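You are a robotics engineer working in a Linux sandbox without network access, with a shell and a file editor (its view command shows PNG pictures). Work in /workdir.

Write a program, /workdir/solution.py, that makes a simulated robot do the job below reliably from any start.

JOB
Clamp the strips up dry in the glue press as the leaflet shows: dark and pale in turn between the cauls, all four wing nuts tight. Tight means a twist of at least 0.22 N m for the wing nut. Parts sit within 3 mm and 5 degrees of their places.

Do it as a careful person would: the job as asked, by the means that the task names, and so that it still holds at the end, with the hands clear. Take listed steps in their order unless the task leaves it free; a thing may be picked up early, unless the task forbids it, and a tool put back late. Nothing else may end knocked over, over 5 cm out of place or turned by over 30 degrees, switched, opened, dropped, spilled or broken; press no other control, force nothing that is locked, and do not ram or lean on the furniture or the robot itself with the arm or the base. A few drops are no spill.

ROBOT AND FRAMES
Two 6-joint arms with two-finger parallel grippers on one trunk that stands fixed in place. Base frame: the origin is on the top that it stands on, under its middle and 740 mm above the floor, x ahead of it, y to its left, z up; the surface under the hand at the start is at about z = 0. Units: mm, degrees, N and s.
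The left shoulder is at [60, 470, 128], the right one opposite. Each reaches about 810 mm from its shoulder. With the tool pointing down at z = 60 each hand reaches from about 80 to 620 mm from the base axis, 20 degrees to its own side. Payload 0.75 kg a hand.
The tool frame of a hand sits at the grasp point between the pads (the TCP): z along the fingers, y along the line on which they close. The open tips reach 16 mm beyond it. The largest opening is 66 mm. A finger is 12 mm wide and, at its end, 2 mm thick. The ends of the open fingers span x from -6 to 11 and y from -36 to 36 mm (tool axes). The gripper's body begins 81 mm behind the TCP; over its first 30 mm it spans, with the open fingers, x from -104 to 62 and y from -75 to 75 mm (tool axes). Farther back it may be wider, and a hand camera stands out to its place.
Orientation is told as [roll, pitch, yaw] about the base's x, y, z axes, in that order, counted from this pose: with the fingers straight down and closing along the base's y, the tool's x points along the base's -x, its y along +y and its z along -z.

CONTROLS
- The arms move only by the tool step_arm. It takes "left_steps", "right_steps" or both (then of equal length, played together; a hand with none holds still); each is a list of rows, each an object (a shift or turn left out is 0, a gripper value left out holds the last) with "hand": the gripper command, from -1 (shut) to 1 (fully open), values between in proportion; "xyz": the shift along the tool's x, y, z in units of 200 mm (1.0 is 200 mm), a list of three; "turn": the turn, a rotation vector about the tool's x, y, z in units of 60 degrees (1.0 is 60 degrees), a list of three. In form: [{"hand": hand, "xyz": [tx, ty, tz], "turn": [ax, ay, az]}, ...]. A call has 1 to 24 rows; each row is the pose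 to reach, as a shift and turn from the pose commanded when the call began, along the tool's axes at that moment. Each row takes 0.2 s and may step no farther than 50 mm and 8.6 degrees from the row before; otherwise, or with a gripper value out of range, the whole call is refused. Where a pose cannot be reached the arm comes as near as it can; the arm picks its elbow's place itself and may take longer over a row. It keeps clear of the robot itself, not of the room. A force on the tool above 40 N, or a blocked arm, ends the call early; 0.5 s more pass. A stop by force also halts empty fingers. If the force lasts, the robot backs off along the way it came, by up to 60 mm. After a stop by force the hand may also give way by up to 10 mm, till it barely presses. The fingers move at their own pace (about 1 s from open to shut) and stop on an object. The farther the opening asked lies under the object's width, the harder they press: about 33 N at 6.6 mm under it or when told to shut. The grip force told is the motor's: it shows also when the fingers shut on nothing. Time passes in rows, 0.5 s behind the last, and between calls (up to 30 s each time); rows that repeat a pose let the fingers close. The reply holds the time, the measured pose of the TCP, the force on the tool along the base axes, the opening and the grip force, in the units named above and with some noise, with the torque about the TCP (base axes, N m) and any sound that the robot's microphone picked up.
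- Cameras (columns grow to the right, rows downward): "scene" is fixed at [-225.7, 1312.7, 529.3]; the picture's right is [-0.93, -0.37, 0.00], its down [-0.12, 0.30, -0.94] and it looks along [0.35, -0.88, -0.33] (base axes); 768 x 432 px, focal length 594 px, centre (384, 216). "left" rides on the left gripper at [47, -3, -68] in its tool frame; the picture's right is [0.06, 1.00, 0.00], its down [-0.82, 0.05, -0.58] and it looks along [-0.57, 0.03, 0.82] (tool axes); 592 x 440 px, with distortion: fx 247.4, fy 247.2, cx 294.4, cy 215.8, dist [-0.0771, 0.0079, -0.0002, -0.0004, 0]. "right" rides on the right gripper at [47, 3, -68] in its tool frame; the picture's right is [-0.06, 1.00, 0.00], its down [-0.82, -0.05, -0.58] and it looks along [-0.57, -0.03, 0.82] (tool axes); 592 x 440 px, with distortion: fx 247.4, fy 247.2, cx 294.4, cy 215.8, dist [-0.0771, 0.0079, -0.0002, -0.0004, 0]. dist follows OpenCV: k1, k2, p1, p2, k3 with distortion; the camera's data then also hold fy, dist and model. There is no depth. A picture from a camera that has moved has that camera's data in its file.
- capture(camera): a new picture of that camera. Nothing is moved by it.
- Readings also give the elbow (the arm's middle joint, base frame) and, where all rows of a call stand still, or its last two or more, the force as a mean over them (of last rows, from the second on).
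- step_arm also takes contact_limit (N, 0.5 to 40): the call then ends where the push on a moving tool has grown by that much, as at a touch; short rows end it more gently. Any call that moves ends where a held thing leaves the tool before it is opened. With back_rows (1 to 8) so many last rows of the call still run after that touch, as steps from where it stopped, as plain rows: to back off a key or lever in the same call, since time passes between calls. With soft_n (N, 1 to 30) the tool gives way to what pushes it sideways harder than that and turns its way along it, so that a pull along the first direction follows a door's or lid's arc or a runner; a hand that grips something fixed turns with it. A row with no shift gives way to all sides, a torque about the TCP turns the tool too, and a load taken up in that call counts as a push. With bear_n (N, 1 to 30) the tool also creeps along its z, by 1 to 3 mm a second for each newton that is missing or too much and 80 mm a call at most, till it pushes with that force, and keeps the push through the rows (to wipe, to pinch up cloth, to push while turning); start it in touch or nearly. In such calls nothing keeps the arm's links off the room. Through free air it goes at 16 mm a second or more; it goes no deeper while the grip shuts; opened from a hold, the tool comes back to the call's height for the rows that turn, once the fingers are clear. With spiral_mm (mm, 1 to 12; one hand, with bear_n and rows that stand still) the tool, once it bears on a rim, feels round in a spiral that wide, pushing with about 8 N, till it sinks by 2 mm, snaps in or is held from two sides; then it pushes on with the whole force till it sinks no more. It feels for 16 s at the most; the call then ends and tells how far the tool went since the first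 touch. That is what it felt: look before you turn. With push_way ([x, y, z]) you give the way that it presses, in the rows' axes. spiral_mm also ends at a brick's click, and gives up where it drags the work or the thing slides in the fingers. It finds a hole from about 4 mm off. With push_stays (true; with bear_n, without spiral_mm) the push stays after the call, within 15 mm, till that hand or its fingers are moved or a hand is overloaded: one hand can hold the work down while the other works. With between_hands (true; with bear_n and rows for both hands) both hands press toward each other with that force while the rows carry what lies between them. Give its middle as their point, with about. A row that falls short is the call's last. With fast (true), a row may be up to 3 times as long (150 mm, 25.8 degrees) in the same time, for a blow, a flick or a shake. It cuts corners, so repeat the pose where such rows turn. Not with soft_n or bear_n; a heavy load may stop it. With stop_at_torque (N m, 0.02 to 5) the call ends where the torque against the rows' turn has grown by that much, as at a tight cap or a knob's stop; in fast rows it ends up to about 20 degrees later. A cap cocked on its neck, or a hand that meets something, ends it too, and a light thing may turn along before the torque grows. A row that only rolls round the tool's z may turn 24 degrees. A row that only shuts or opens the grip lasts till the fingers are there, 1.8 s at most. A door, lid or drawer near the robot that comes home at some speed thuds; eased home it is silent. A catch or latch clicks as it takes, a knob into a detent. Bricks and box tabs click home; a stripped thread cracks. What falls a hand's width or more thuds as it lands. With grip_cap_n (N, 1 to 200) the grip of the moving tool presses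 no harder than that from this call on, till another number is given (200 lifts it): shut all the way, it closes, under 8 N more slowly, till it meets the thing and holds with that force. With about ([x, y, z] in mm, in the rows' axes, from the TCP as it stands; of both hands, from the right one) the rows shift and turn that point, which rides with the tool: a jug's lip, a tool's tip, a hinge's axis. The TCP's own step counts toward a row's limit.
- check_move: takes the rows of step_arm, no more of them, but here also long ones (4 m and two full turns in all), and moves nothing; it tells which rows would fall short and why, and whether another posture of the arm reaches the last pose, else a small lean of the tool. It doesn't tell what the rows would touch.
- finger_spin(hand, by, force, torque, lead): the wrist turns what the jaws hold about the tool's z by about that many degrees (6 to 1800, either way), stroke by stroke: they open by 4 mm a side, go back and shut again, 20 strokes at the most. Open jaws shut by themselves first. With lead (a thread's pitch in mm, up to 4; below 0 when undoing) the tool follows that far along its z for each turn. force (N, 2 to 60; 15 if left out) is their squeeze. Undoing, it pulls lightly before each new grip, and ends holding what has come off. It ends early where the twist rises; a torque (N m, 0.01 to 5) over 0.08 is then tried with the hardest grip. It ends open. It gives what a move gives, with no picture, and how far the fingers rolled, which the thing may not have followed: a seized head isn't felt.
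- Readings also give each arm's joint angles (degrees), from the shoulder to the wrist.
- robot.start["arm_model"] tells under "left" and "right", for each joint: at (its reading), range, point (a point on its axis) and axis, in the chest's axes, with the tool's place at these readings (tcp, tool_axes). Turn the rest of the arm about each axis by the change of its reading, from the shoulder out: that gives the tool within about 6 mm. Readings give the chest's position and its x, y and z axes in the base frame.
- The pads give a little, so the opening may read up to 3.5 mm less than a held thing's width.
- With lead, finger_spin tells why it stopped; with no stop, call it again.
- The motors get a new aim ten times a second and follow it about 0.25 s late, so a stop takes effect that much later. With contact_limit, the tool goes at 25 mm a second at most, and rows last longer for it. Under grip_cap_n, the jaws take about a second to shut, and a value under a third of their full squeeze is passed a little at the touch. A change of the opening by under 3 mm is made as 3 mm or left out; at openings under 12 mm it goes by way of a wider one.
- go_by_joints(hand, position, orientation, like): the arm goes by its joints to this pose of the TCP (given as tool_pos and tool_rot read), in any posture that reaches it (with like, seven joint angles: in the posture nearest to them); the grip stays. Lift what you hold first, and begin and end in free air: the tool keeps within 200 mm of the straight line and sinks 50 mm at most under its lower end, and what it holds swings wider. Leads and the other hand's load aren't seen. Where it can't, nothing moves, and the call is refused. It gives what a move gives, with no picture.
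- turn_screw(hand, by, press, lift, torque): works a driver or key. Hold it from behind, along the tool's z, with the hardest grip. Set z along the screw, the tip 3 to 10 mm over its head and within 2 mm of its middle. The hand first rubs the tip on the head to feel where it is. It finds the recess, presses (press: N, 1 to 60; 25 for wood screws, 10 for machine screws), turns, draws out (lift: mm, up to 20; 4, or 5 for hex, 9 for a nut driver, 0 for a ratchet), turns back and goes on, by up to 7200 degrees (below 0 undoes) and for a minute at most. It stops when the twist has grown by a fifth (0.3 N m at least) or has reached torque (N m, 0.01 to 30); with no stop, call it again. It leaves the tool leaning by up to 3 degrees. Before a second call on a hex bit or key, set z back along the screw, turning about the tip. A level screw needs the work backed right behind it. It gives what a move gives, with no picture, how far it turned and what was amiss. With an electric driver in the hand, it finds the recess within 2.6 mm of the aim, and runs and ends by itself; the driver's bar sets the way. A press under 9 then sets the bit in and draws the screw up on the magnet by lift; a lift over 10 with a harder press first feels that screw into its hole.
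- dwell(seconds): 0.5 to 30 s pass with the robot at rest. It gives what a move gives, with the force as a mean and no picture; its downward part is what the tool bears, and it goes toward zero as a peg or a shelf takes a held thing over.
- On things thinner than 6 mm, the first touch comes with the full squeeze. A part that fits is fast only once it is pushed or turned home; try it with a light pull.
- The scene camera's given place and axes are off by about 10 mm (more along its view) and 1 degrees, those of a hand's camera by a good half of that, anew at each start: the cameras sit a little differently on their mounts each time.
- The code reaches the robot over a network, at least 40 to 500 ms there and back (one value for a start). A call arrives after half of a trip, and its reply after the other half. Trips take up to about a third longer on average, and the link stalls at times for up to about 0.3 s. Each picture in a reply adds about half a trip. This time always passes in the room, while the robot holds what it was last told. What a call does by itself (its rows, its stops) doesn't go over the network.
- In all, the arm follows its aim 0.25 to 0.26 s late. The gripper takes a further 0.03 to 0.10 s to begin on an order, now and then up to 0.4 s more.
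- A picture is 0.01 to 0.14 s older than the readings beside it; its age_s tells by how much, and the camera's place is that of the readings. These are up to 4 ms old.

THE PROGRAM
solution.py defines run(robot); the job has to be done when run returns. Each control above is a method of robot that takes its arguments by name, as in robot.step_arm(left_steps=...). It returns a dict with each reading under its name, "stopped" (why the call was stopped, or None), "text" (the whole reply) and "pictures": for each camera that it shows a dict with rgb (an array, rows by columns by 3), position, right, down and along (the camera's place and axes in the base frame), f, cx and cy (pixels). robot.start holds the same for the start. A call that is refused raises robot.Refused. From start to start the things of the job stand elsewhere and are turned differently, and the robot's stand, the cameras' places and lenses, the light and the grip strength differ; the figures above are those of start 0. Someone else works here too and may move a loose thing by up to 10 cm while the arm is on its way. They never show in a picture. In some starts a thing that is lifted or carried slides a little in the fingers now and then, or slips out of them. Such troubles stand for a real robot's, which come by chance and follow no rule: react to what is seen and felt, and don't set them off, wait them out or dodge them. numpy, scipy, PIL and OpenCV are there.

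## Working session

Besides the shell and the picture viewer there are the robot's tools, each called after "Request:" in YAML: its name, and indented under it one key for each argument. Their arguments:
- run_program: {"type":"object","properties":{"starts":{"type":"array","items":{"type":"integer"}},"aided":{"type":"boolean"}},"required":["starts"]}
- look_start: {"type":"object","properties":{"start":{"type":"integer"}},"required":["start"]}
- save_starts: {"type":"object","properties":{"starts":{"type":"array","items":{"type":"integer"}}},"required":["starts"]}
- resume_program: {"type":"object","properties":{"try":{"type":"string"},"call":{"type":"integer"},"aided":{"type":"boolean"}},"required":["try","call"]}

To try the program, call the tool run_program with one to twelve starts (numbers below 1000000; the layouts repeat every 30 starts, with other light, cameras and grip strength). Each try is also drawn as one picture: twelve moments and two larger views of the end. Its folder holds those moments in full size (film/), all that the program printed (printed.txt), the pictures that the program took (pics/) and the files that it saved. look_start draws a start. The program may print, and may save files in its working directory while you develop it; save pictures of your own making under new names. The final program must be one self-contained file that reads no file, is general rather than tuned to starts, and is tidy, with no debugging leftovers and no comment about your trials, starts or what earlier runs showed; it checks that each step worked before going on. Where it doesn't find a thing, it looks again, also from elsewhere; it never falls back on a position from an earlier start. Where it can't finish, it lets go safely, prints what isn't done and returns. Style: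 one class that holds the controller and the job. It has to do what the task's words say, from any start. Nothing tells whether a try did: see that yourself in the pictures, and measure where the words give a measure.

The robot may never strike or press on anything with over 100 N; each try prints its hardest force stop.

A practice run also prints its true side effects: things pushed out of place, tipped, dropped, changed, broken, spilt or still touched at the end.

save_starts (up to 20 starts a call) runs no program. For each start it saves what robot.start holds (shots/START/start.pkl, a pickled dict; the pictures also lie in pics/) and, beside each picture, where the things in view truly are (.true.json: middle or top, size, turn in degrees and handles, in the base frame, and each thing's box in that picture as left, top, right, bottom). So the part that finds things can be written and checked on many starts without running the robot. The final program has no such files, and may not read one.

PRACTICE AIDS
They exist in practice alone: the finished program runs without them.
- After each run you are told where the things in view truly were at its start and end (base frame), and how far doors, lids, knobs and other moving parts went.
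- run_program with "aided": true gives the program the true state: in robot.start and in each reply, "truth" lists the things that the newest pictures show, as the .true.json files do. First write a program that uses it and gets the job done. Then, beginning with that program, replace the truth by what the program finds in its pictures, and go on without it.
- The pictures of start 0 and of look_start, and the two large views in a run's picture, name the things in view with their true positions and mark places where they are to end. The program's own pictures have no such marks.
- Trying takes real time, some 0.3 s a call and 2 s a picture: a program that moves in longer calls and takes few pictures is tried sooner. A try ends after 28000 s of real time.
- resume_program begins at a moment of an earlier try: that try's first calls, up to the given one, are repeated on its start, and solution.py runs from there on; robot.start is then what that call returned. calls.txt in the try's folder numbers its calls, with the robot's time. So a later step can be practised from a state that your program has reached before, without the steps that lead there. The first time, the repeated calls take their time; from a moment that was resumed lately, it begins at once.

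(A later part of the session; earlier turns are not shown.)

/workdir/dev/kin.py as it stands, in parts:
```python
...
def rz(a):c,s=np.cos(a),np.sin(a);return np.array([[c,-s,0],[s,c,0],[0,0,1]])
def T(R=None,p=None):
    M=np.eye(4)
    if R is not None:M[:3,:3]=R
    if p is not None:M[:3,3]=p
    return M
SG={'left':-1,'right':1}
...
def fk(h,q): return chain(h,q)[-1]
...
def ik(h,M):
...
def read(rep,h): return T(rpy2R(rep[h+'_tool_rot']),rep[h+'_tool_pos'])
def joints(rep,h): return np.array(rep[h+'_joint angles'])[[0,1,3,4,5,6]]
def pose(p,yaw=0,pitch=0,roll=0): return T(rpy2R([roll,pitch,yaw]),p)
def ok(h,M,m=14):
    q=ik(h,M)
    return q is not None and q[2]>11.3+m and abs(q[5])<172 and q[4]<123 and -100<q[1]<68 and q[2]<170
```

View /workdir/v/m.png

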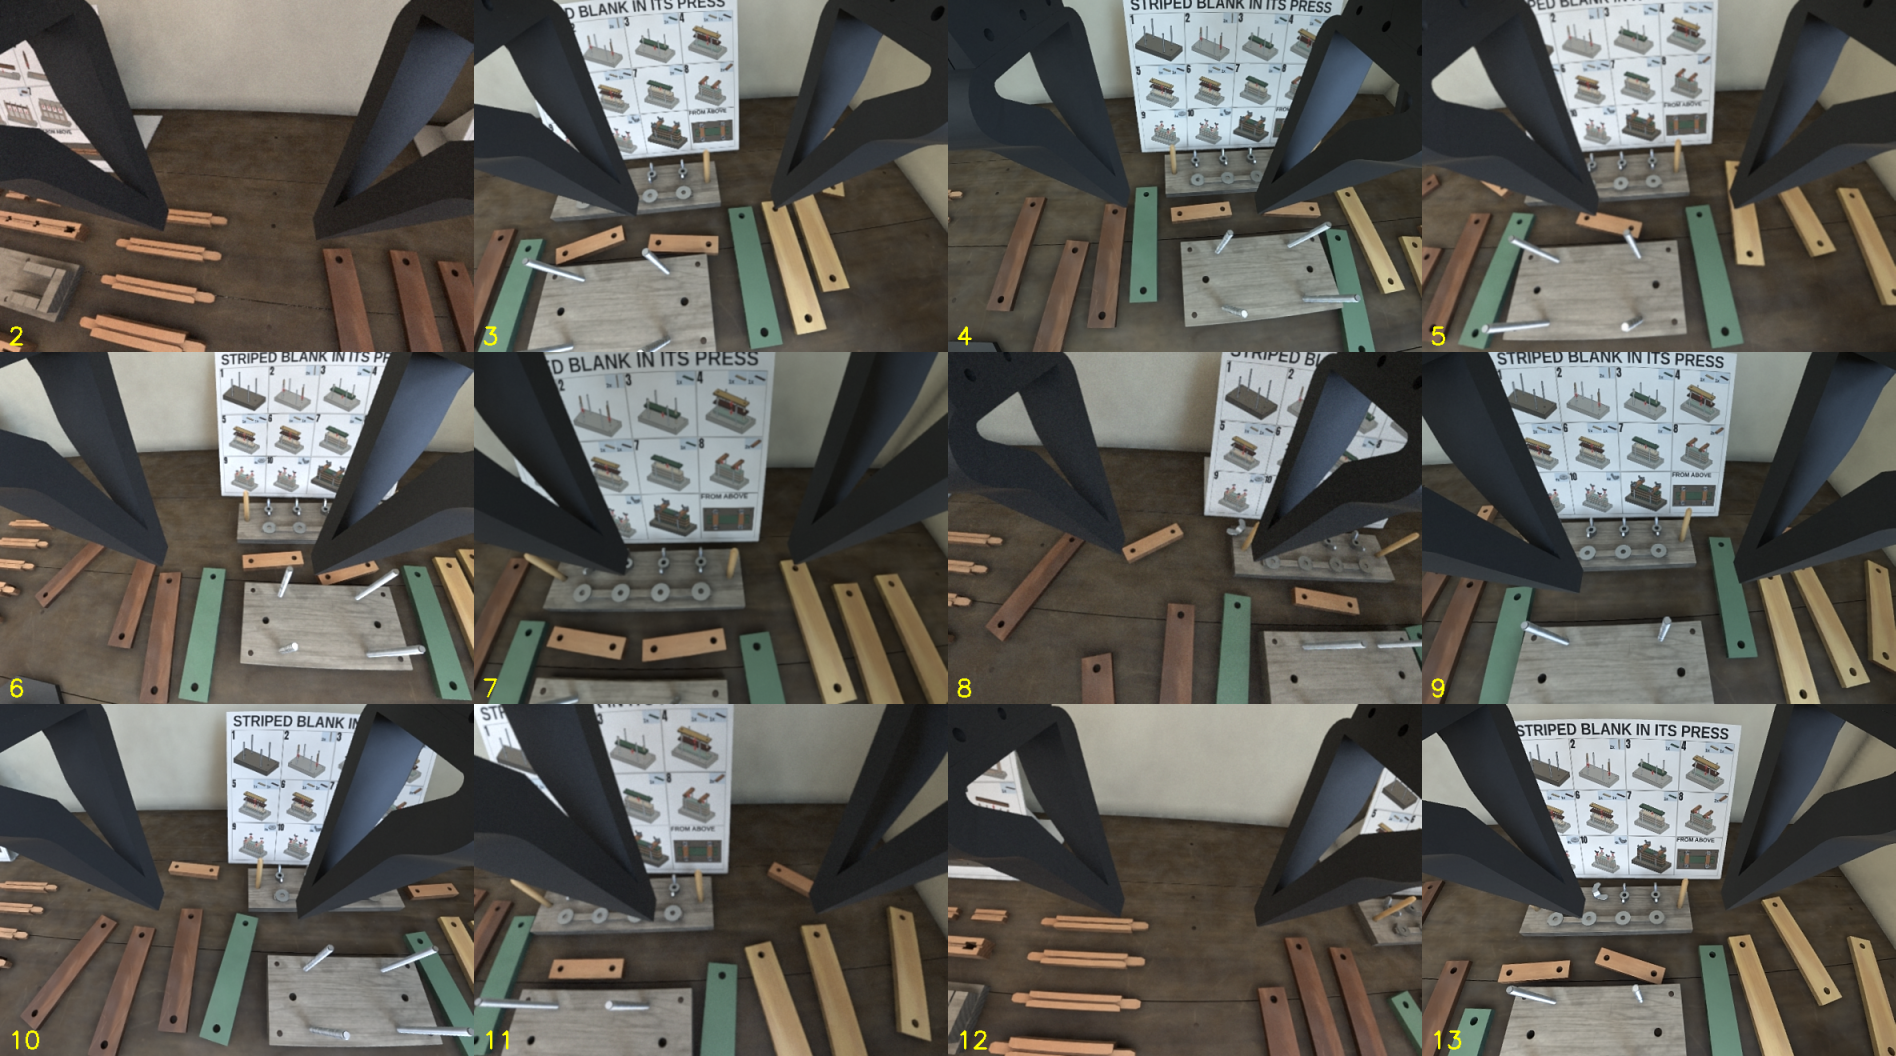

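```bash
cd /workdir; cat > dev/mot.py <<'E'
from kin import *
import pickle,time
H=('left','right')
class Mot:
    def __init__(s,robot):
        s.r=robot; s.last=robot.start; s.log=[]
        s.cmd={h:read(s.last,h) for h in H}
    def path(s,h,M,step=40,turn=8):
        A=s.cmd[h]; d=M[:3,3]-A[:3,3]; w=Rot.from_matrix(A[:3,:3].T@M[:3,:3]).as_rotvec()
        n=int(max(1,np.ceil(max(np.linalg.norm(d)/step,np.degrees(np.linalg.norm(w))/turn))))
        return [T(A[:3,:3]@Rot.from_rotvec(w*i/n).as_matrix(),A[:3,3]+d*i/n) for i in range(1,n+1)]
    def jpath(s,h,M):
        a=ik(h,s.cmd[h]);b=ik(h,M)
        for n in range(1,200):
            P=[s.cmd[h]]+[fk(h,a+(b-a)*i/n) for i in range(1,n+1)]
            if all(np.linalg.norm(x[:3,3]-y[:3,3])<40 and Rot.from_matrix(x[:3,:3].T@y[:3,:3]).magnitude()<np.radians(8) for x,y in zip(P,P[1:])): return P[1:]
    def play(s,h,P,hand=None,**kw):
        for k in range(0,len(P),24):
            Ai=np.linalg.inv(s.cmd[h]);rows=[]
            for M in P[k:k+24]:
                D=Ai@M
                rows.append(dict(xyz=list(D[:3,3]/200),turn=list(Rot.from_matrix(D[:3,:3]).as_rotvec(degrees=True)/60)))
                if hand is not None: rows[-1]['hand']=hand
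            s.last=s.r.step_arm(**{h+'_steps':rows},**kw); s.cmd[h]=P[k:k+24][-1]
            s.log.append(dict(kind='move',h=h,cmd=s.cmd[h],rep={a:b for a,b in s.last.items() if a not in('truth','pictures')}))
            if s.last['stopped'] or 'reach' in s.last['text']: print('!!',s.last['text'])
        return s.last
    def go(s,h,M,hand=None,hold=3,**kw):
        P=s.path(h,M)
        if not all(ok(h,m,5) for m in P): P=s.jpath(h,M)
        return s.play(h,P+[P[-1]]*hold,hand,**kw)
    def cap(s,c,tag=''):
        r=s.r.capture(camera=c)
        s.log.append(dict(kind='pic',h=c,pic=r['pictures'][c],rep={a:b for a,b in s.last.items() if a not in('truth','pictures')},cmd=s.cmd.get(c),truth=r.get('truth'),tag=tag))
        return r['pictures'][c]
    def save(s): pickle.dump(s.log,open('log.pkl','wb'))
E
cat > solution.py <<'E'
import sys; sys.path.insert(0,'/workdir/dev')
from mot import *
def run(robot):
    c=Mot(robot); rng=np.random.default_rng(1)
    w=np.array([t['centre'] for t in robot.start['truth'] if t['name']=='wide washer']); ctr=np.array([w[:,0].mean()-200,w[:,1].mean(),30])
    print(ctr)
    for h in H: c.go(h,pose([300,-SG[h]*420,250]))
    for h in H:
        c.go(h,pose([380,-SG[h]*420,300],0,-50))
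        for o in (1,.67,.33,0,-.33,-.67,-1,1):
            c.go(h,c.cmd[h],hand=o,hold=6); c.cap(h,'finger')
        c.go(h,pose([300,-SG[h]*300,250]))
        n=0
        while n<45:
            yaw=rng.uniform(-150,150) if n%3==0 else rng.uniform(-30,120)*SG[h]
            M=pose([0,0,0],yaw,rng.uniform(-15,25),rng.uniform(-12,12))
            z=rng.uniform(165,260)
            tgt=ctr+np.r_[rng.uniform(-60,120),rng.uniform(-60,160)*-SG[h],0]
            d=M[:3,:3]@np.array([-.35,0,.94])
            M[:3,3]=tgt-d*(z-30)/-d[2]
            if not ok(h,M,20) or M[0,3]<170 or M[0,3]>400: continue
            if min(m[2,3] for m in c.jpath(h,M))<160: continue
            P=c.jpath(h,M); c.play(h,P+[P[-1]]*4); c.cap(h,'cal'); n+=1
        P=c.jpath(h,pose([300,-SG[h]*420,250])); c.play(h,P)
    c.save()
E
```

```text
(no output)
```

Request:
run_program:
  starts: [0,3]
  aided: true

```text
start 0: the program ran to its end; ended at 398 s after 226 calls; force stops 0; side effects: none; picture: runs/004_start0/film.png
truly, at the start (base frame, mm): green caul middle [263.0, 175.0, 6.0], turned 1.0 degrees; dark strip middle [328.0, 257.0, 5.0], turned 3.0 degrees; pale strip middle [304.0, -261.0, 5.0], turned 4.0 degrees; dark strip middle [298.0, 332.0, 5.0], turned 5.0 degrees; pale strip middle [288.0, -334.0, 5.0], turned 0.0 degrees; dark strip middle [359.0, 498.0, 5.0], turned -117.0 degrees; pale strip middle [293.0, -448.0, 5.0], turned -152.0 degrees; green caul middle [216.0, -178.0, 6.0], turned 4.0 degrees; cross batten middle [338.0, 69.0, 8.0], turned -83.0 degrees; cross batten middle [326.0, -71.0, 8.0], turned -87.0 degrees; guide pin middle [452.0, 140.0, 54.0], turned -89.0 degrees; guide pin middle [455.0, -140.0, 54.0], turned -89.0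 degrees; wide washer middle [425.0, 93.0, 28.0], turned -89.0 degrees; wide washer middle [426.0, 31.0, 28.0], turned -89.0 degrees; wide washer middle [426.0, -31.0, 28.0], turned -89.0 degrees; wide washer middle [427.0, -93.0, 28.0], turned -89.0 degrees
truly, at the end (base frame, mm): green caul middle [263.0, 175.0, 6.0], turned 1.0 degrees; dark strip middle [328.0, 257.0, 5.0], turned 3.0 degrees; pale strip middle [304.0, -261.0, 5.0], turned 4.0 degrees; dark strip middle [298.0, 332.0, 5.0], turned 5.0 degrees; pale strip middle [288.0, -334.0, 5.0], turned 0.0 degrees; dark strip middle [359.0, 498.0, 5.0], turned -117.0 degrees; pale strip middle [293.0, -448.0, 5.0], turned -152.0 degrees; green caul middle [216.0, -178.0, 6.0], turned 4.0 degrees; cross batten middle [338.0, 69.0, 8.0], turned -83.0 degrees; cross batten middle [326.0, -71.0, 8.0], turned -87.0 degrees; guide pin middle [452.0, 140.0, 54.0], turned -89.0 degrees; guide pin middle [455.0, -140.0, 54.0], turned -89.0 degrees; wide washer middle [425.0, 93.0, 28.0], turned -89.0 degrees; wide washer middle [426.0, 31.0, 28.0], turned -89.0 degrees; wide washer middle [426.0, -31.0, 28.0], turned -89.0 degrees; wide washer middle [427.0, -93.0, 28.0], turned -89.0 degrees
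[226.   0.  30.]

start 3: the program ran to its end; ended at 436 s after 227 calls; force stops 0; side effects: none; picture: runs/004_start3/film.png
truly, at the start (base frame, mm): green caul middle [307.0, 190.0, 6.0], turned -2.0 degrees; dark strip middle [331.0, 254.0, 5.0], turned 1.0 degrees; pale strip middle [338.0, -260.0, 5.0], turned 0.0 degrees; dark strip middle [272.0, 341.0, 5.0], turned -173.0 degrees; pale strip middle [384.0, -321.0, 5.0], turned 178.0 degrees; dark strip middle [301.0, 524.0, 5.0], turned 173.0 degrees; pale strip middle [540.0, -426.0, 5.0], turned -21.0 degrees; green caul middle [331.0, -194.0, 6.0], turned -1.0 degrees; cross batten middle [392.0, 71.0, 8.0], turned -73.0 degrees; cross batten middle [379.0, -88.0, 8.0], turned -98.0 degrees; guide pin middle [498.0, 140.0, 54.0], turned -90.0 degrees; guide pin middle [498.0, -140.0, 54.0], turned -90.0 degrees; wide washer middle [470.0, 93.0, 28.0], turned -90.0 degrees; wide washer middle [470.0, 31.0, 28.0], turned -90.0 degrees; wide washer middle [470.0, -31.0, 28.0], turned -90.0 degrees; wide washer middle [470.0, -93.0, 28.0], turned -90.0 degrees
truly, at the end (base frame, mm): green caul middle [307.0, 190.0, 6.0], turned -2.0 degrees; dark strip middle [331.0, 254.0, 5.0], turned 1.0 degrees; pale strip middle [338.0, -260.0, 5.0], turned 0.0 degrees; dark strip middle [272.0, 341.0, 5.0], turned -173.0 degrees; pale strip middle [384.0, -321.0, 5.0], turned 178.0 degrees; dark strip middle [301.0, 524.0, 5.0], turned 173.0 degrees; pale strip middle [540.0, -426.0, 5.0], turned -21.0 degrees; green caul middle [331.0, -194.0, 6.0], turned -1.0 degrees; cross batten middle [392.0, 71.0, 8.0], turned -73.0 degrees; cross batten middle [379.0, -88.0, 8.0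], turned -98.0 degrees; guide pin middle [498.0, 140.0, 54.0], turned -90.0 degrees; guide pin middle [498.0, -140.0, 54.0], turned -90.0 degrees; wide washer middle [470.0, 93.0, 28.0], turned -90.0 degrees; wide washer middle [470.0, 31.0, 28.0], turned -90.0 degrees; wide washer middle [470.0, -31.0, 28.0], turned -90.0 degrees; wide washer middle [470.0, -93.0, 28.0], turned -90.0 degrees
[270.   0.  30.]
```

```bash
cd /workdir/dev; cat > boxpose.py <<'E'
from kin import *
import pickle,sys,cv2
from scipy.optimize import least_squares
np.set_printoptions(precision=2,suppress=True,linewidth=170)
def camT(p): 
    R=np.array([p['right'],p['down'],p['along']]).T
    return T(Rot.from_matrix(R).as_matrix(),p['position'])
def proj(p,C,X):
    Y=(X-C[:3,3])@C[:3,:3];x=Y[...,0]/Y[...,2];y=Y[...,1]/Y[...,2];r=x*x+y*y;k1,k2,p1,p2,k3=p['dist']
    g=1+k1*r+k2*r*r
    return np.stack([p['cx']+p['f']*(x*g+2*p1*x*y+p2*(r+2*x*x)),p['cy']+p['fy']*(y*g+p1*(r+2*y*y)+2*p2*x*y)],-1)
def ex(v): return T(Rot.from_rotvec(v[3:]).as_matrix(),v[:3])
def lg(M): return np.r_[M[:3,3],Rot.from_matrix(M[:3,:3]).as_rotvec()]
if __name__=='__main__':
  L=pickle.load(open(sys.argv[1],'rb'))
  e=[x for x in L if x['kind']=='pic' and x['tag']=='cal'][0]
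  print(e['truth'][:3])
  # command vs read
  for h in('left','right'):
    D=[];prev=None
    for x in L:
        if x['kind']=='pic' and x['h']==h and x['tag']=='cal':
            qc=ik(h,x['cmd']);q=joints(x['rep'],h)
            if prev is not None: D.append(np.r_[qc-prev,q-qc])
            prev=qc
    D=np.array(D)
    for j in range(6):
        print(h,j,'pos: %.2f+-%.2f'%(D[D[:,j]>3,6+j].mean(),D[D[:,j]>3,6+j].std()),'neg: %.2f+-%.2f'%(D[D[:,j]<-3,6+j].mean(),D[D[:,j]<-3,6+j].std()))
E
python3 boxpose.py ../runs/004_start0/log.pkl; python3 boxpose.py ../runs/004_start3/log.pkl; ls ../runs/004_start0/pics | head
```

```text
[{'name': 'green caul', 'centre': [263.0, 175.0, 6.0], 'size': [210.0, 44.0, 12.0], 'yaw': 1.0, 'tilt': 0, 'foot_top_z': [0.0, 12.0]}, {'name': 'dark strip', 'centre': [328.0, 257.0, 5.0], 'size': [210.0, 44.0, 10.0], 'yaw': 3.0, 'tilt': 0, 'foot_top_z': [0.0, 10.0]}, {'name': 'pale strip', 'centre': [304.0, -261.0, 5.0], 'size': [210.0, 44.0, 10.0], 'yaw': 4.0, 'tilt': 0, 'foot_top_z': [0.0, 10.0]}]
left 0 pos: -0.02+-0.14 neg: 0.24+-0.16
left 1 pos: -0.06+-0.26 neg: 0.77+-0.32
left 2 pos: -0.38+-0.25 neg: 0.29+-0.56
left 3 pos: -0.46+-0.19 neg: -0.21+-0.21
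left 4 pos: 0.00+-0.28 neg: 0.03+-0.22
left 5 pos: -0.18+-0.18 neg: 0.42+-0.18
right 0 pos: -0.04+-0.13 neg: 0.25+-0.15
right 1 pos: -0.33+-0.15 neg: 0.67+-0.36
right 2 pos: -0.33+-0.34 neg: 0.38+-0.58
right 3 pos: -0.36+-0.16 neg: -0.20+-0.22
right 4 pos: -0.12+-0.28 neg: 0.01+-0.41
right 5 pos: -0.30+-0.21 neg: 0.46+-0.21
[{'name': 'green caul', 'centre': [307.0, 190.0, 6.0], 'size': [210.0, 44.0, 12.0], 'yaw': -2.0, 'tilt': 0, 'foot_top_z': [0.0, 12.0]}, {'name': 'dark strip', 'centre': [331.0, 254.0, 5.0], 'size': [210.0, 44.0, 10.0], 'yaw': 1.0, 'tilt': 0, 'foot_top_z': [0.0, 10.0]}, {'name': 'pale strip', 'centre': [338.0, -260.0, 5.0], 'size': [210.0, 44.0, 10.0], 'yaw': 0.0, 'tilt': 0, 'foot_top_z': [0.0, 10.0]}]
left 0 pos: -0.09+-0.14 neg: 0.23+-0.20
left 1 pos: -0.15+-0.28 neg: 0.78+-0.30
left 2 pos: -0.54+-0.28 neg: 0.28+-0.43
left 3 pos: -0.28+-0.22 neg: -0.05+-0.21
left 4 pos: 0.04+-0.24 neg: 0.09+-0.20
left 5 pos: -0.26+-0.18 neg: 0.30+-0.19
right 0 pos: -0.12+-0.14 neg: 0.23+-0.15
right 1 pos: -0.28+-0.18 neg: 0.59+-0.38
right 2 pos: -0.33+-0.31 neg: 0.41+-0.27
right 3 pos: -0.24+-0.17 neg: -0.03+-0.20
right 4 pos: -0.00+-0.21 neg: 0.06+-0.24
right 5 pos: -0.36+-0.15 neg: 0.34+-0.19
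000_left.json
000_left.png
000_right.json
000_right.png
000_scene.json
000_scene.png
006_left.json
006_left.png
009_left.json
009_left.png
```

```bash
cd /workdir/dev; python3 - <<'E'
import pickle,cv2,numpy as np
L=pickle.load(open('../runs/004_start3/log.pkl','rb'))
P=[x for x in L if x['kind']=='pic' and x['tag']=='finger' and x['h']=='left']
print([x['rep']['left_width'] for x in P])
ims=[(255*(P[i]['pic']['rgb'][:,:,::-1]/255.)**.6).astype(np.uint8) for i in (0,1,2,3,4,6)]
cv2.imwrite('../v/m.png',np.vstack([np.hstack(ims[:3]),np.hstack(ims[3:])]))
E
```

```text
[66.0, 54.9, 44.0, 32.9, 22.0, 10.8, 0.0, 65.7]
```

View /workdir/v/m.png

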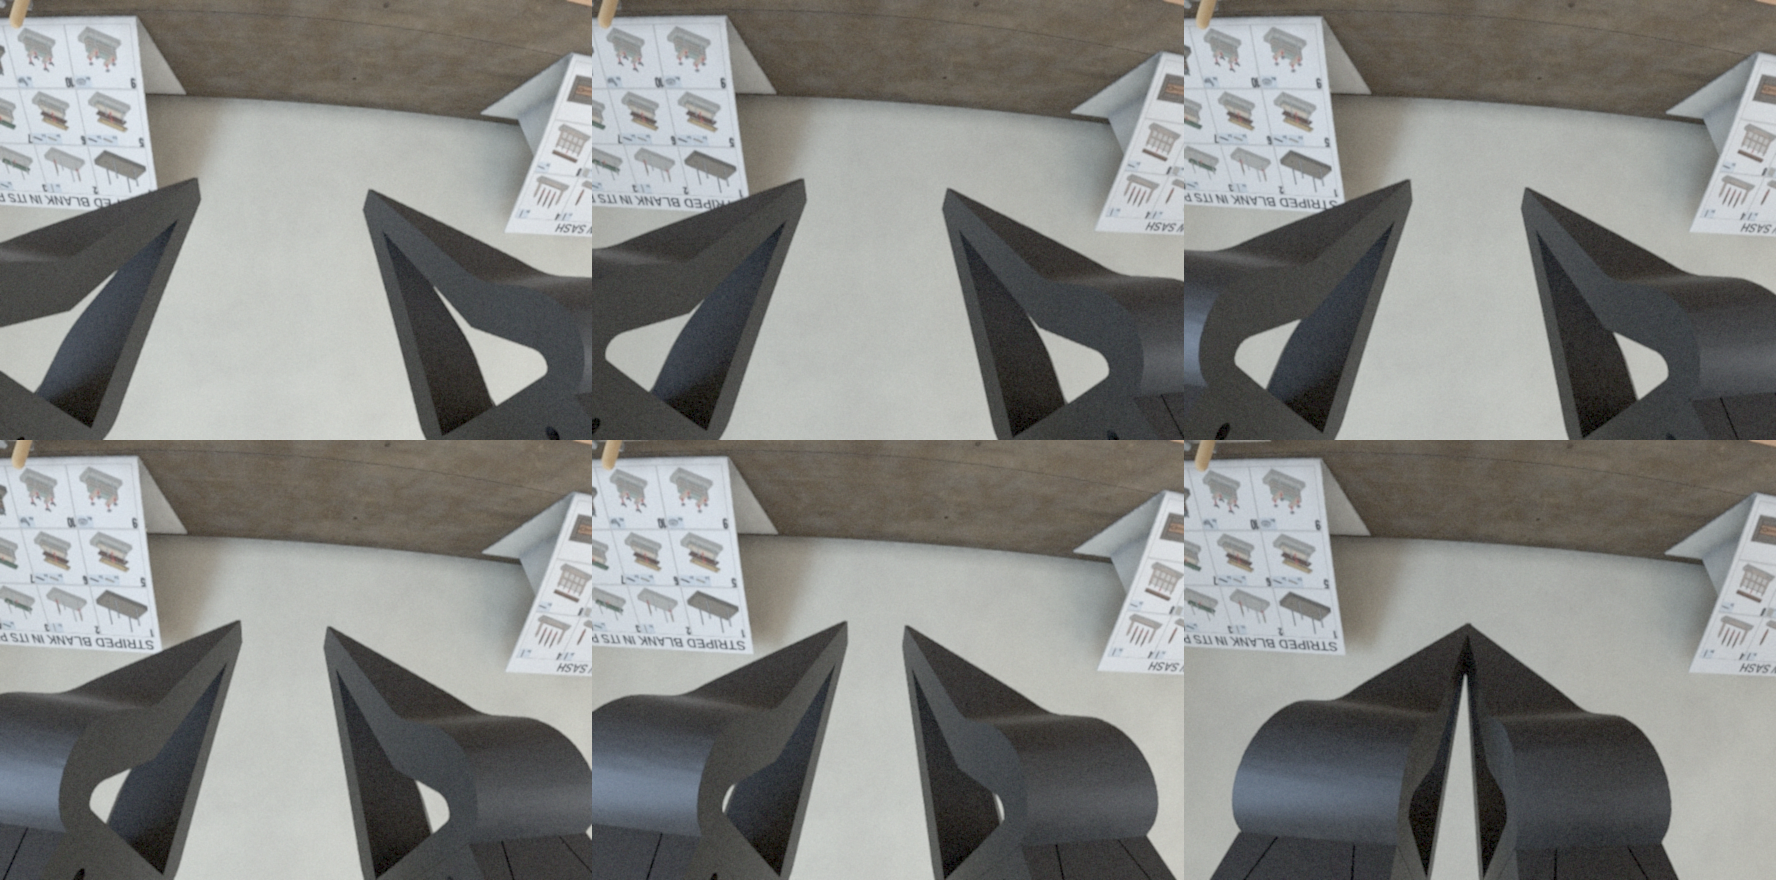

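```bash
cd /workdir/dev; cat > vis.py <<'E'
from kin import *
import cv2
from scipy.spatial import ConvexHull
from scipy.ndimage import gaussian_filter1d
from types import SimpleNamespace as NS
from boxpose import camT,proj,ex,lg
inv=np.linalg.inv
def xf(M,X): return np.asarray(X,float)@M[:3,:3].T+M[:3,3]
def seg(a,b,out,pol=1,step=1.,trim=1.5,tag=0):
    a,b=np.array(a,float),np.array(b,float);L=np.linalg.norm(b-a);t=(b-a)/L
    s=np.arange(trim,L-trim+1e-6,step)[:,None];n=len(s)
    return np.hstack([a+s*t,np.tile(t,(n,1)),np.tile(out,(n,1)),np.full((n,1),pol),np.full((n,1),tag)])
def ring(c,r,sign=1,pol=1,tag=0):
    a=np.linspace(0,2*np.pi,int(max(16,r*8)),endpoint=False);o=np.c_[np.cos(a),np.sin(a),0*a];n=len(a)
    return np.hstack([np.array(c)+r*o,np.c_[-o[:,1],o[:,0],0*a],sign*o,np.full((n,1),pol),np.full((n,1),tag)])
def rect(l,w,z,pol=1,tag=0,c=(0,0)):
    a,b=l/2,w/2;x,y=c
    return np.vstack([seg([x-a,y+s*b,z],[x+a,y+s*b,z],[0,s,0],pol,tag=tag) for s in(1,-1)]+[seg([x+s*a,y-b,z],[x+s*a,y+b,z],[s,0,0],pol,tag=tag+1) for s in(1,-1)])
def hull(P):
    e=ConvexHull(P).equations
    return np.unique(np.round(e,4),axis=0)
def box(l,w,z0,z1,c=(0,0)): return hull([[c[0]+a*l/2,c[1]+b*w/2,z] for a in(1,-1) for b in(1,-1) for z in(z0,z1)])
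def prism(x,y,r,z0,z1): return hull([[x+r*np.cos(a),y+r*np.sin(a),z] for a in np.arange(8)*np.pi/4 for z in(z0,z1)])
def limbs(L,eye):
    out=[]
    for x,y,z0,z1,r,pol,tag in L:
        d=eye[:2]-[x,y];D=np.linalg.norm(d)
        if D<r*1.5: continue
        for s in(1,-1):
            a=np.arctan2(d[1],d[0])+s*np.arccos(r/D);o=np.array([np.cos(a),np.sin(a),0])
            out.append(seg([x,y,z0]+r*o,[x,y,z1]+r*o,o,pol,tag=tag))
    return out
def hidden(planes,eye,X,grow):
    d=X-eye;den=d@planes[:,:3].T;num=-(planes[:,:3]@eye+planes[:,3]-grow)
    t=num/np.where(abs(den)<1e-9,1e-9,den)
    t0=np.where(den<0,t,-1e9).max(1);t1=np.where(den>=0,t,1e9).min(1)
    return (t0<t1)&(t1>0),t0,t1
def plank(l,w,t,hx,r):
    return NS(edges=np.vstack([rect(l,w,t,1,0),ring([hx,0,t],r,-1,1,2),ring([-hx,0,t],r,-1,1,2)]),limbs=[],solids=[box(l,w,0,t)])
def samples(pic,C,b,scene,gap=3.,mask=None):
    eye=xf(inv(b.pose),C[:3,3]);E=np.vstack([b.shape.edges]+limbs(b.shape.limbs,eye))
    X=xf(b.pose,E[:,:3]);Y=xf(inv(C),X)
    k=(Y[:,2]>15)&(np.hypot(Y[:,0],Y[:,1])<2*Y[:,2]);E,X=E[k],X[k]
    uv=proj(pic,C,X);Hh,W=pic['rgb'].shape[:2]
    k=(uv[:,0]>5)&(uv[:,0]<W-6)&(uv[:,1]>5)&(uv[:,1]<Hh-6);E,X,uv=E[k],X[k],uv[k]
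    if len(E)==0: return None
    s=np.r_[0,np.cumsum(np.minimum(np.linalg.norm(np.diff(uv,axis=0),axis=1),gap))]
    k=np.unique(np.floor(s/gap),return_index=True)[1];E,X,uv=E[k],X[k],uv[k]
    k=np.ones(len(E),bool)
    if mask is not None:k&=~mask[uv[:,1].astype(int),uv[:,0].astype(int)]
    for o in scene:
        I=inv(o.pose);e=xf(I,C[:3,3]);Z=xf(I,X);L=np.linalg.norm(Z-e,axis=1)
        for pl in o.shape.solids:
            hit,t0,t1=hidden(pl,e,Z,-.3);k&=~(hit&((1-t0)*L>.5))
            hit,t0,t1=hidden(pl,e,Z,1.5);k&=~(hit&(t1<1))
    E,X,uv=E[k],X[k],uv[k]
    if len(E)==0: return None
    R=b.pose[:3,:3];t=proj(pic,C,X+.1*E[:,3:6]@R.T)-uv;t/=np.linalg.norm(t,axis=1)[:,None]+1e-12
    n=np.c_[-t[:,1],t[:,0]];n*=np.sign(((proj(pic,C,X+.1*E[:,6:9]@R.T)-uv)*n).sum(1)+1e-12)[:,None]
    return NS(body=b,X=E[:,:3],uv=uv,n=n,pol=E[:,9],tag=E[:,10],out=E[:,6:9])
def search(pic,S,reach,K=4):
    if 'img' not in pic: pic['img']=np.sqrt(pic['rgb'].astype(np.float32)+8)*16
    s=np.arange(-reach-3,reach+3.01,.5);t=np.c_[-S.n[:,1],S.n[:,0]];P=0
    for a in(-1,0,1):
        G=(S.uv[:,None]+s[None,:,None]*S.n[:,None]+a*t[:,None]).astype(np.float32)
        P=P+cv2.remap(pic['rgb'].astype(np.float32),G[...,0],G[...,1],cv2.INTER_LINEAR,borderMode=cv2.BORDER_REPLICATE)/3
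    g=gaussian_filter1d(P,1.6,axis=1,order=1)*2
    m=np.sqrt((g**2).mean(2));lum=-g.mean(2)
    pk=(m[:,1:-1]>m[:,:-2])&(m[:,1:-1]>=m[:,2:])&(abs(s[1:-1])<=reach)&(lum[:,1:-1]*S.pol[:,None]>=-.2*m[:,1:-1])
    sc=np.where(pk,m[:,1:-1],0);i=np.argsort(-sc,1)[:,:K];r=np.arange(len(i))[:,None]
    a,b,c=m[r,i],m[r,i+1],m[r,i+2]
    S.off=s[i+1]+np.clip(.25*(a-c)/np.minimum(a-2*b+c,-1e-6),-.3,.3);S.str=np.clip((sc[r,i]-1.5)/6,0,1)
def resid(pic,C,S,sig):
    d=((proj(pic,C,xf(S.body.pose,S.X))-S.uv)*S.n).sum(1)[:,None]-S.off
    w=S.str*np.exp(-.5*(d/sig)**2);W=w.sum(1)
    return (w*d).sum(1)/(W+1e-9),W/(W+.15)*np.minimum(1,S.str.max(1))
def jacX(pic,C,X,n):
    u=proj(pic,C,X)
    return np.stack([((proj(pic,C,X+.01*e)-u)*n).sum(1)/.01 for e in np.eye(3)],1)
def fitcam(pic,C,bodies,scene,mask=None,stages=((10,(5,3,2)),(4,(1.5,1,.7,.7))),prior=(10,.1)):
    C0=C.copy()
    for reach,sigs in stages:
        SS=[S for S in (samples(pic,C,b,scene,mask=mask) for b in bodies) if S]
        for S in SS: search(pic,S,reach)
        for sig in sigs:
          for it in range(2):
            A=np.diag([1/prior[0]**2]*3+[1/prior[1]**2]*3);g=A@np.r_[C[:3,3]-C0[:3,3],Rot.from_matrix(C[:3,:3]@C0[:3,:3].T).as_rotvec()]
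            for S in SS:
                r,w=resid(pic,C,S,sig);X=xf(S.body.pose,S.X);D=jacX(pic,C,X,S.n);J=-np.c_[D,np.cross(X-C[:3,3],D)]
                w=w/sig**2;A=A+(J.T*w)@J;g=g+J.T@(w*r)
                S.r,S.w=r,w*sig**2
            d=-np.linalg.solve(A,g);C=T(Rot.from_rotvec(d[3:]).as_matrix()@C[:3,:3],C[:3,3]+d[:3])
    return C,SS,A
def draw(pic,C,SS,k=2):
    im=cv2.resize(pic['rgb'][:,:,::-1],None,fx=k,fy=k,interpolation=cv2.INTER_CUBIC)
    for S in SS:
        uv=(proj(pic,C,xf(S.body.pose,S.X))+.5)*k-.5
        for u,w in zip(uv,getattr(S,'w',np.ones(len(uv)))): cv2.circle(im,(int(u[0]*16),int(u[1]*16)),12,(0,255,0) if w>.4 else (0,0,255),-1,cv2.LINE_AA,4)
    return im
def coarse(pic,C,bodies,scene,mask=None,span=7,step=.7):
    SS=[S for S in (samples(pic,C,b,scene,gap=6,mask=mask) for b in bodies) if S]
    X=np.vstack([xf(S.body.pose,S.X) for S in SS]);n=np.vstack([S.n for S in SS])
    g=cv2.GaussianBlur(np.sqrt(pic['rgb'].astype(np.float32).mean(2)),(0,0),2.5);gx=cv2.Sobel(g,-1,1,0);gy=cv2.Sobel(g,-1,0,1)
    m=np.hypot(gx,gy)+1.5;gx/=m;gy/=m;best=(-1e9,C);Hh,W=g.shape
    for a in np.arange(-span,span+.01,step):
        for b in np.arange(-span,span+.01,step):
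          for c in (-3,0,3):
            D=C@ex(np.radians([0,0,0,a,b,c]));u=np.clip(proj(pic,D,X).round().astype(int),0,[W-1,Hh-1])
            sc=-(gx[u[:,1],u[:,0]]*n[:,0]+gy[u[:,1],u[:,0]]*n[:,1]).sum()
            if sc>best[0]:best=(sc,D)
    return best[1]
def truth_bodies(truth,hr=5.75):
    B=[]
    for t in truth:
        l,w,h=t['size']
        if l>100: B.append(NS(name=t['name'],shape=plank(l,w,h,87 if l>200 else 42,hr if l>200 else 5.),pose=T(rz(np.radians(t['yaw'])),np.r_[t['centre'][:2],t['foot_top_z'][0]])))
    return B
def ray(pic,C,uv,z):
    K=np.array([[pic['f'],0,pic['cx']],[0,pic['fy'],pic['cy']],[0,0,1]])
    x=cv2.undistortPointsIter(np.array(uv,float).reshape(-1,1,2),K,np.array(pic['dist']),None,None,(3,30,1e-8))[:,0]
    d=np.c_[x,np.ones(len(x))]@C[:3,:3].T
    return C[:3,3]+d*((z-C[2,3])/d[:,2])[:,None]
E
cat > t1.py <<'E'
from vis import *
import pickle
L=pickle.load(open('../runs/004_start3/log.pkl','rb'))
P=[x for x in L if x['kind']=='pic' and x['tag']=='cal']
tr={(t['name'],tuple(t['centre'])):t for x in P for t in x['truth']};B=truth_bodies(tr.values())
mask=np.zeros((440,592),np.uint8);cv2.fillPoly(mask,[np.array([[205,170],[110,440],[0,440],[0,225]]),np.array([[360,180],[592,250],[592,440],[415,440]])],1);mask=mask>0
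ims=[]
for x in P[1:5]:
    pic=x['pic'];C0=camT(pic);C=coarse(pic,C0,B,B,mask);C,SS,A=fitcam(pic,C,B,B,mask)
    print(x['h'],C[:3,3]-C0[:3,3],Rot.from_matrix(C[:3,:3]@C0[:3,:3].T).as_rotvec(degrees=True))
    ims.append(draw(pic,C,SS,1.5))
cv2.imwrite('../v/m.png',np.vstack([np.hstack(ims[:2]),np.hstack(ims[2:])]))
E
time python3 t1.py
```

```text
left [5.72 6.94 0.69] [-0.14  0.33 -0.81]
left [-3.65  8.91  2.1 ] [ 0.32  0.12 -1.3 ]
left [4.21 7.14 0.27] [-0.11  0.17 -0.73]
left [4.57 5.48 0.8 ] [-0.07  0.14 -0.8 ]
real	0m1.132s
user	0m1.148s
sys	0m0.114s
```

View /workdir/v/m.png

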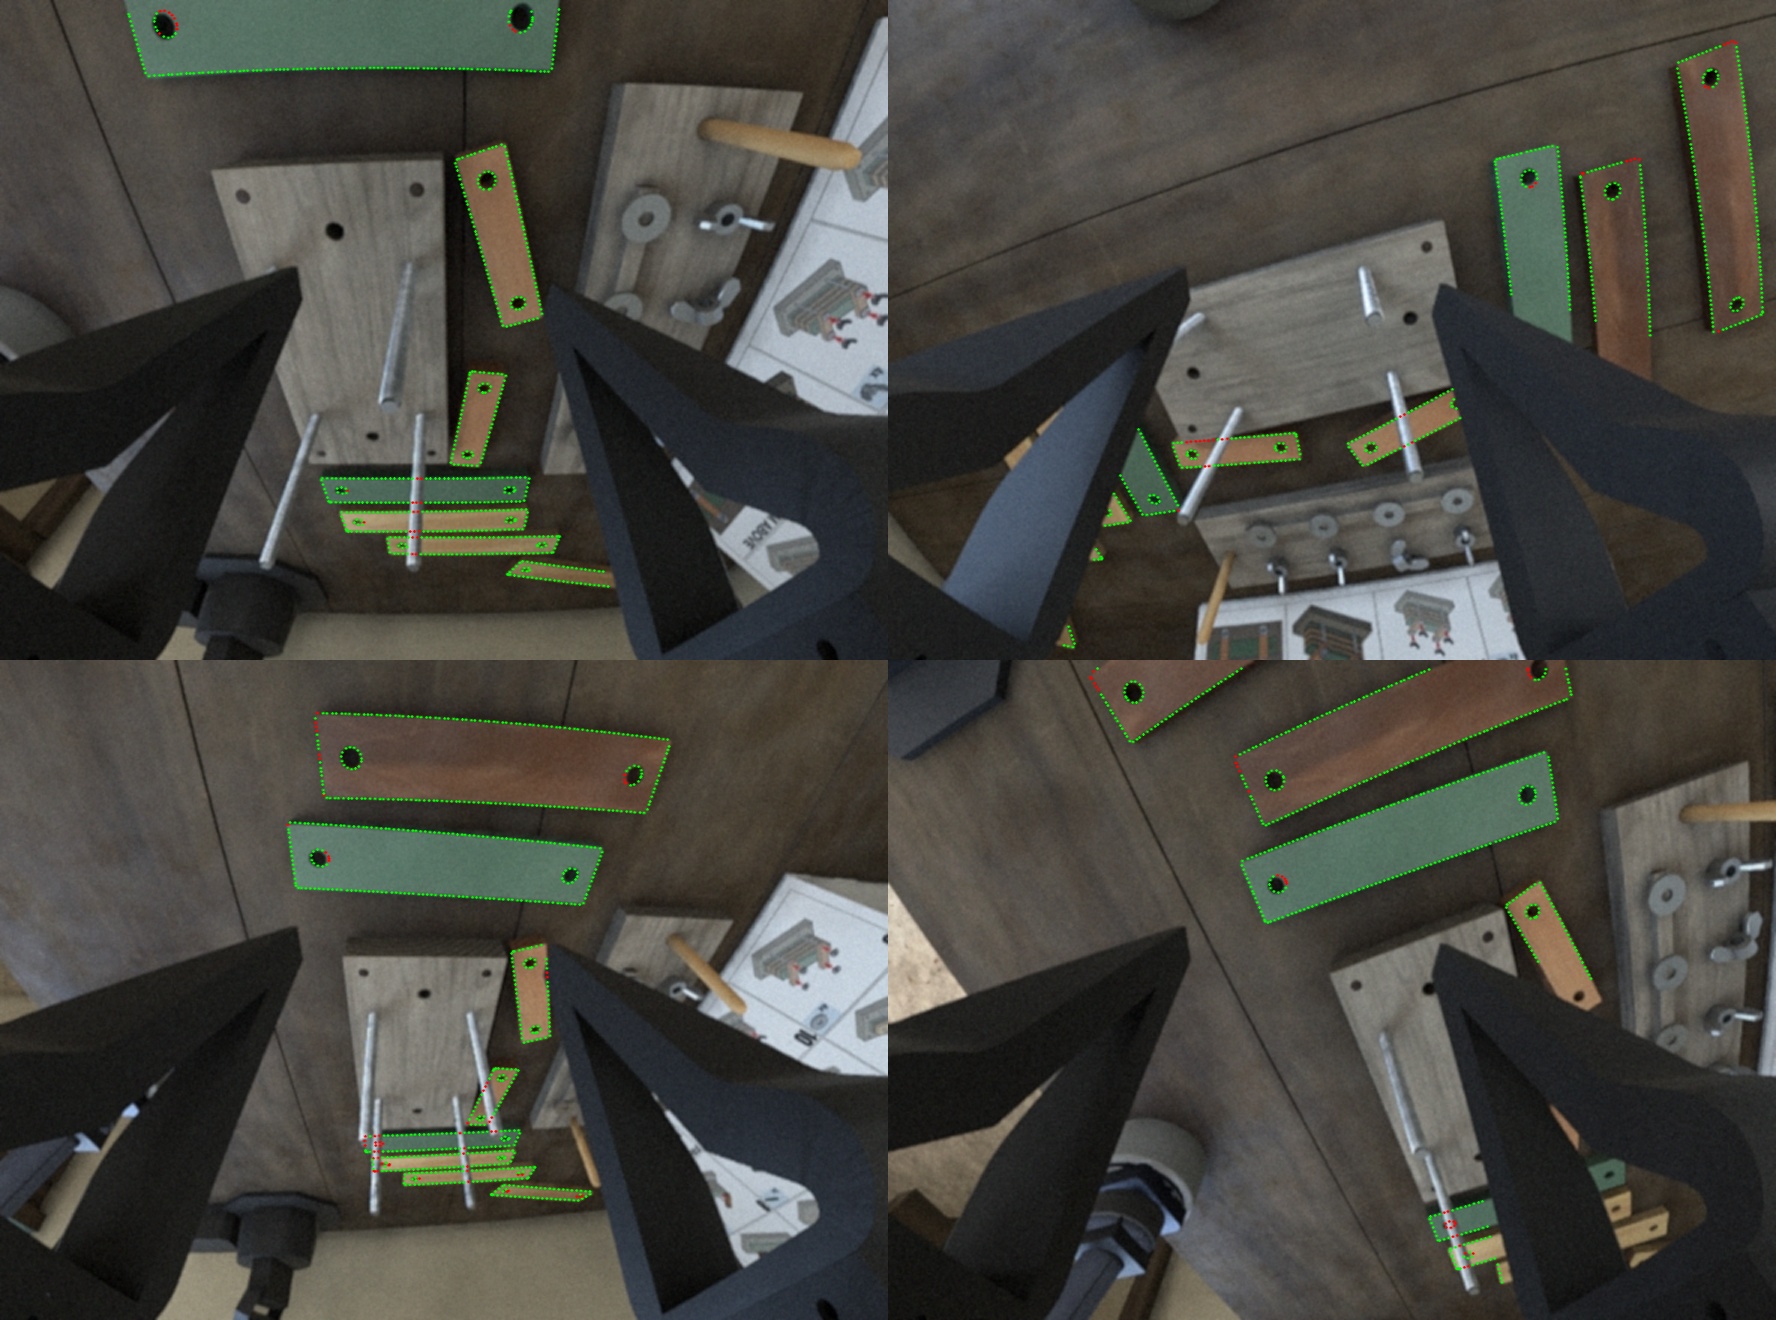

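```bash
cd /workdir/dev; cat > t2.py <<'E'
from vis import *
import pickle,sys
for run in ('004_start3','004_start0'):
    L=pickle.load(open(f'../runs/{run}/log.pkl','rb'))
    P=[x for x in L if x['kind']=='pic' and x['tag']=='cal']
    tr={(t['name'],tuple(t['centre'])):t for x in P for t in x['truth']};B=truth_bodies(tr.values())
    out=[]
    for x in P:
        mask=np.zeros((440,592),np.uint8);cv2.fillPoly(mask,[np.array([[215,160],[120,440],[0,440],[0,205]]),np.array([[355,165],[592,230],[592,440],[405,440]])],1);mask=mask>0
        pic=x['pic'];C0=camT(pic);C=coarse(pic,C0,B,B,mask,span=5);C,SS,A=fitcam(pic,C,B,B,mask)
        w=np.concatenate([S.w for S in SS]);out.append(C)
        if len(out)%5==0:print(x['h'],C[:3,3]-C0[:3,3],Rot.from_matrix(C[:3,:3]@C0[:3,:3].T).as_rotvec(degrees=True),len(w),round((w>.4).mean(),2))
    pickle.dump(out,open(f'{run}_C.pkl','wb'))
E
python3 t2.py
cat > t3.py <<'E'
from vis import *
import pickle
L=pickle.load(open('../runs/004_start3/log.pkl','rb'));Cs=pickle.load(open('004_start3_C.pkl','rb'))
P=[x for x in L if x['kind']=='pic' and x['tag']=='cal']
def ortho(z,x0,x1,y0,y1,k=3):
    xs,ys=np.meshgrid(np.arange(x1,x0,-1/k),np.arange(y1,y0,-1/k),indexing='ij');X=np.stack([xs,ys,0*xs+z],-1);A=[]
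    for x,C in list(zip(P,Cs))[::2]:
        u=proj(x['pic'],C,X).astype(np.float32);im=cv2.remap(x['pic']['rgb'][:,:,::-1],u[...,0],u[...,1],cv2.INTER_LINEAR).astype(np.float32)
        im[im.max(2)<1]=np.nan;im[(u[...,1]>180)&(abs(u[...,0]-285)>75+(u[...,1]-180)*.2)]=np.nan;A.append(im.astype(np.float16))
    im=np.nan_to_num(np.nanmedian(np.array(A),0)).astype(np.uint8)
    for v in range(int(x0),int(x1),20): cv2.putText(im,str(v),(0,int((x1-v)*k)),0,.35,(0,255,255));cv2.line(im,(25,int((x1-v)*k)),(35,int((x1-v)*k)),(0,255,255))
    for v in range(int(y0),int(y1),20): cv2.putText(im,str(v),(int((y1-v)*k),10),0,.35,(0,255,255));cv2.line(im,(int((y1-v)*k),10),(int((y1-v)*k),20),(0,255,255))
    return im
cv2.imwrite('../v/m.png',np.hstack([ortho(z,200,560,-180,180,2.4) for z in (16,28)]))
E
python3 t3.py 2>/dev/null
```

```text
left [4.21 5.57 0.77] [-0.08  0.07 -0.83] 536 0.93
left [4.68 6.97 0.02] [-0.18 -0.03 -0.96] 630 0.98
left [ 3.66  8.41 -0.59] [ 0.1   0.16 -0.81] 617 0.94
left [ 5.89  4.96 -0.06] [-0.4   0.3  -1.11] 436 0.95
left [1.54 9.52 2.48] [-0.05  0.59 -1.21] 754 0.97
left [-5.89  6.41 -1.81] [ 0.94  0.53 -0.79] 514 0.87
left [2.69 8.41 1.48] [-0.12  0.34 -0.83] 778 0.94
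left [ 5.38  7.32 -0.13] [-0.2   0.23 -0.94] 621 0.96
left [4.82 6.82 1.52] [-0.43  0.3  -0.84] 882 0.97
right [-5.24  3.85  3.18] [ 1.23 -0.02 -3.59] 474 0.89
right [-5.81  3.16  3.03] [ 1.54 -0.14 -3.35] 602 0.9
right [-7.18  1.97  1.87] [ 1.85 -0.06 -3.54] 441 0.9
right [-4.24  2.78  2.69] [ 0.74 -0.47 -3.67] 580 0.88
right [-3.47  2.78  4.04] [ 0.17  0.34 -3.64] 802 0.91
right [-5.56  2.47  1.15] [ 1.39 -1.08 -3.38] 522 0.95
right [-3.98 -0.98  1.04] [ 1.16 -0.57 -3.66] 553 0.98
right [-4.05  2.5   2.82] [ 1.48  0.07 -3.66] 660 0.96
right [-2.79 -0.15  2.3 ] [ 2.    0.22 -3.5 ] 576 0.94
left [ 8.54 -4.66  1.27] [ 0.71  0.84 -2.46] 470 0.98
left [ 3.5  -1.97  0.03] [ 0.68 -1.14 -2.05] 635 0.98
left [ 3.   -1.93 -0.06] [ 0.57 -1.15 -2.16] 655 0.93
left [ 5.54 -4.24  0.57] [ 0.8   0.21 -2.43] 642 0.98
left [ 4.39  0.25 -1.23] [ 0.1  -0.26 -2.44] 694 0.98
left [ 3.21 -1.26 -0.62] [ 0.22 -0.56 -2.33] 797 0.98
left [5.11 1.66 0.16] [ 0.69  0.35 -2.41] 489 0.94
left [-3.04  0.9  -1.57] [ 0.66  0.15 -2.47] 564 0.92
left [ 2.37  2.4  -2.39] [ 0.05 -0.41 -2.39] 539 0.97
right [-11.13 -10.19 -10.69] [ 3.91 -2.31  1.31] 756 0.33
right [ -5.32  -0.19 -14.9 ] [2.52 3.74 0.02] 775 0.94
right [ -7.36   0.74 -11.63] [2.48 3.93 0.1 ] 544 0.91
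right [ -5.12  -1.52 -10.94] [3.87 3.56 0.47] 629 0.96
right [ 3.74 -1.95 -7.83] [ 2.86  3.26 -0.48] 659 0.97
right [ 0.24 -7.86 -6.2 ] [5.83 1.4  0.79] 579 0.47
right [  4.78  -0.13 -11.37] [1.41 4.28 1.73] 768 0.76
right [-2.33  5.2  -9.79] [ 2.39  3.13 -0.26] 472 0.94
right [  5.14  -9.42 -14.11] [ 7.41  0.78 -0.48] 698 0.51
```

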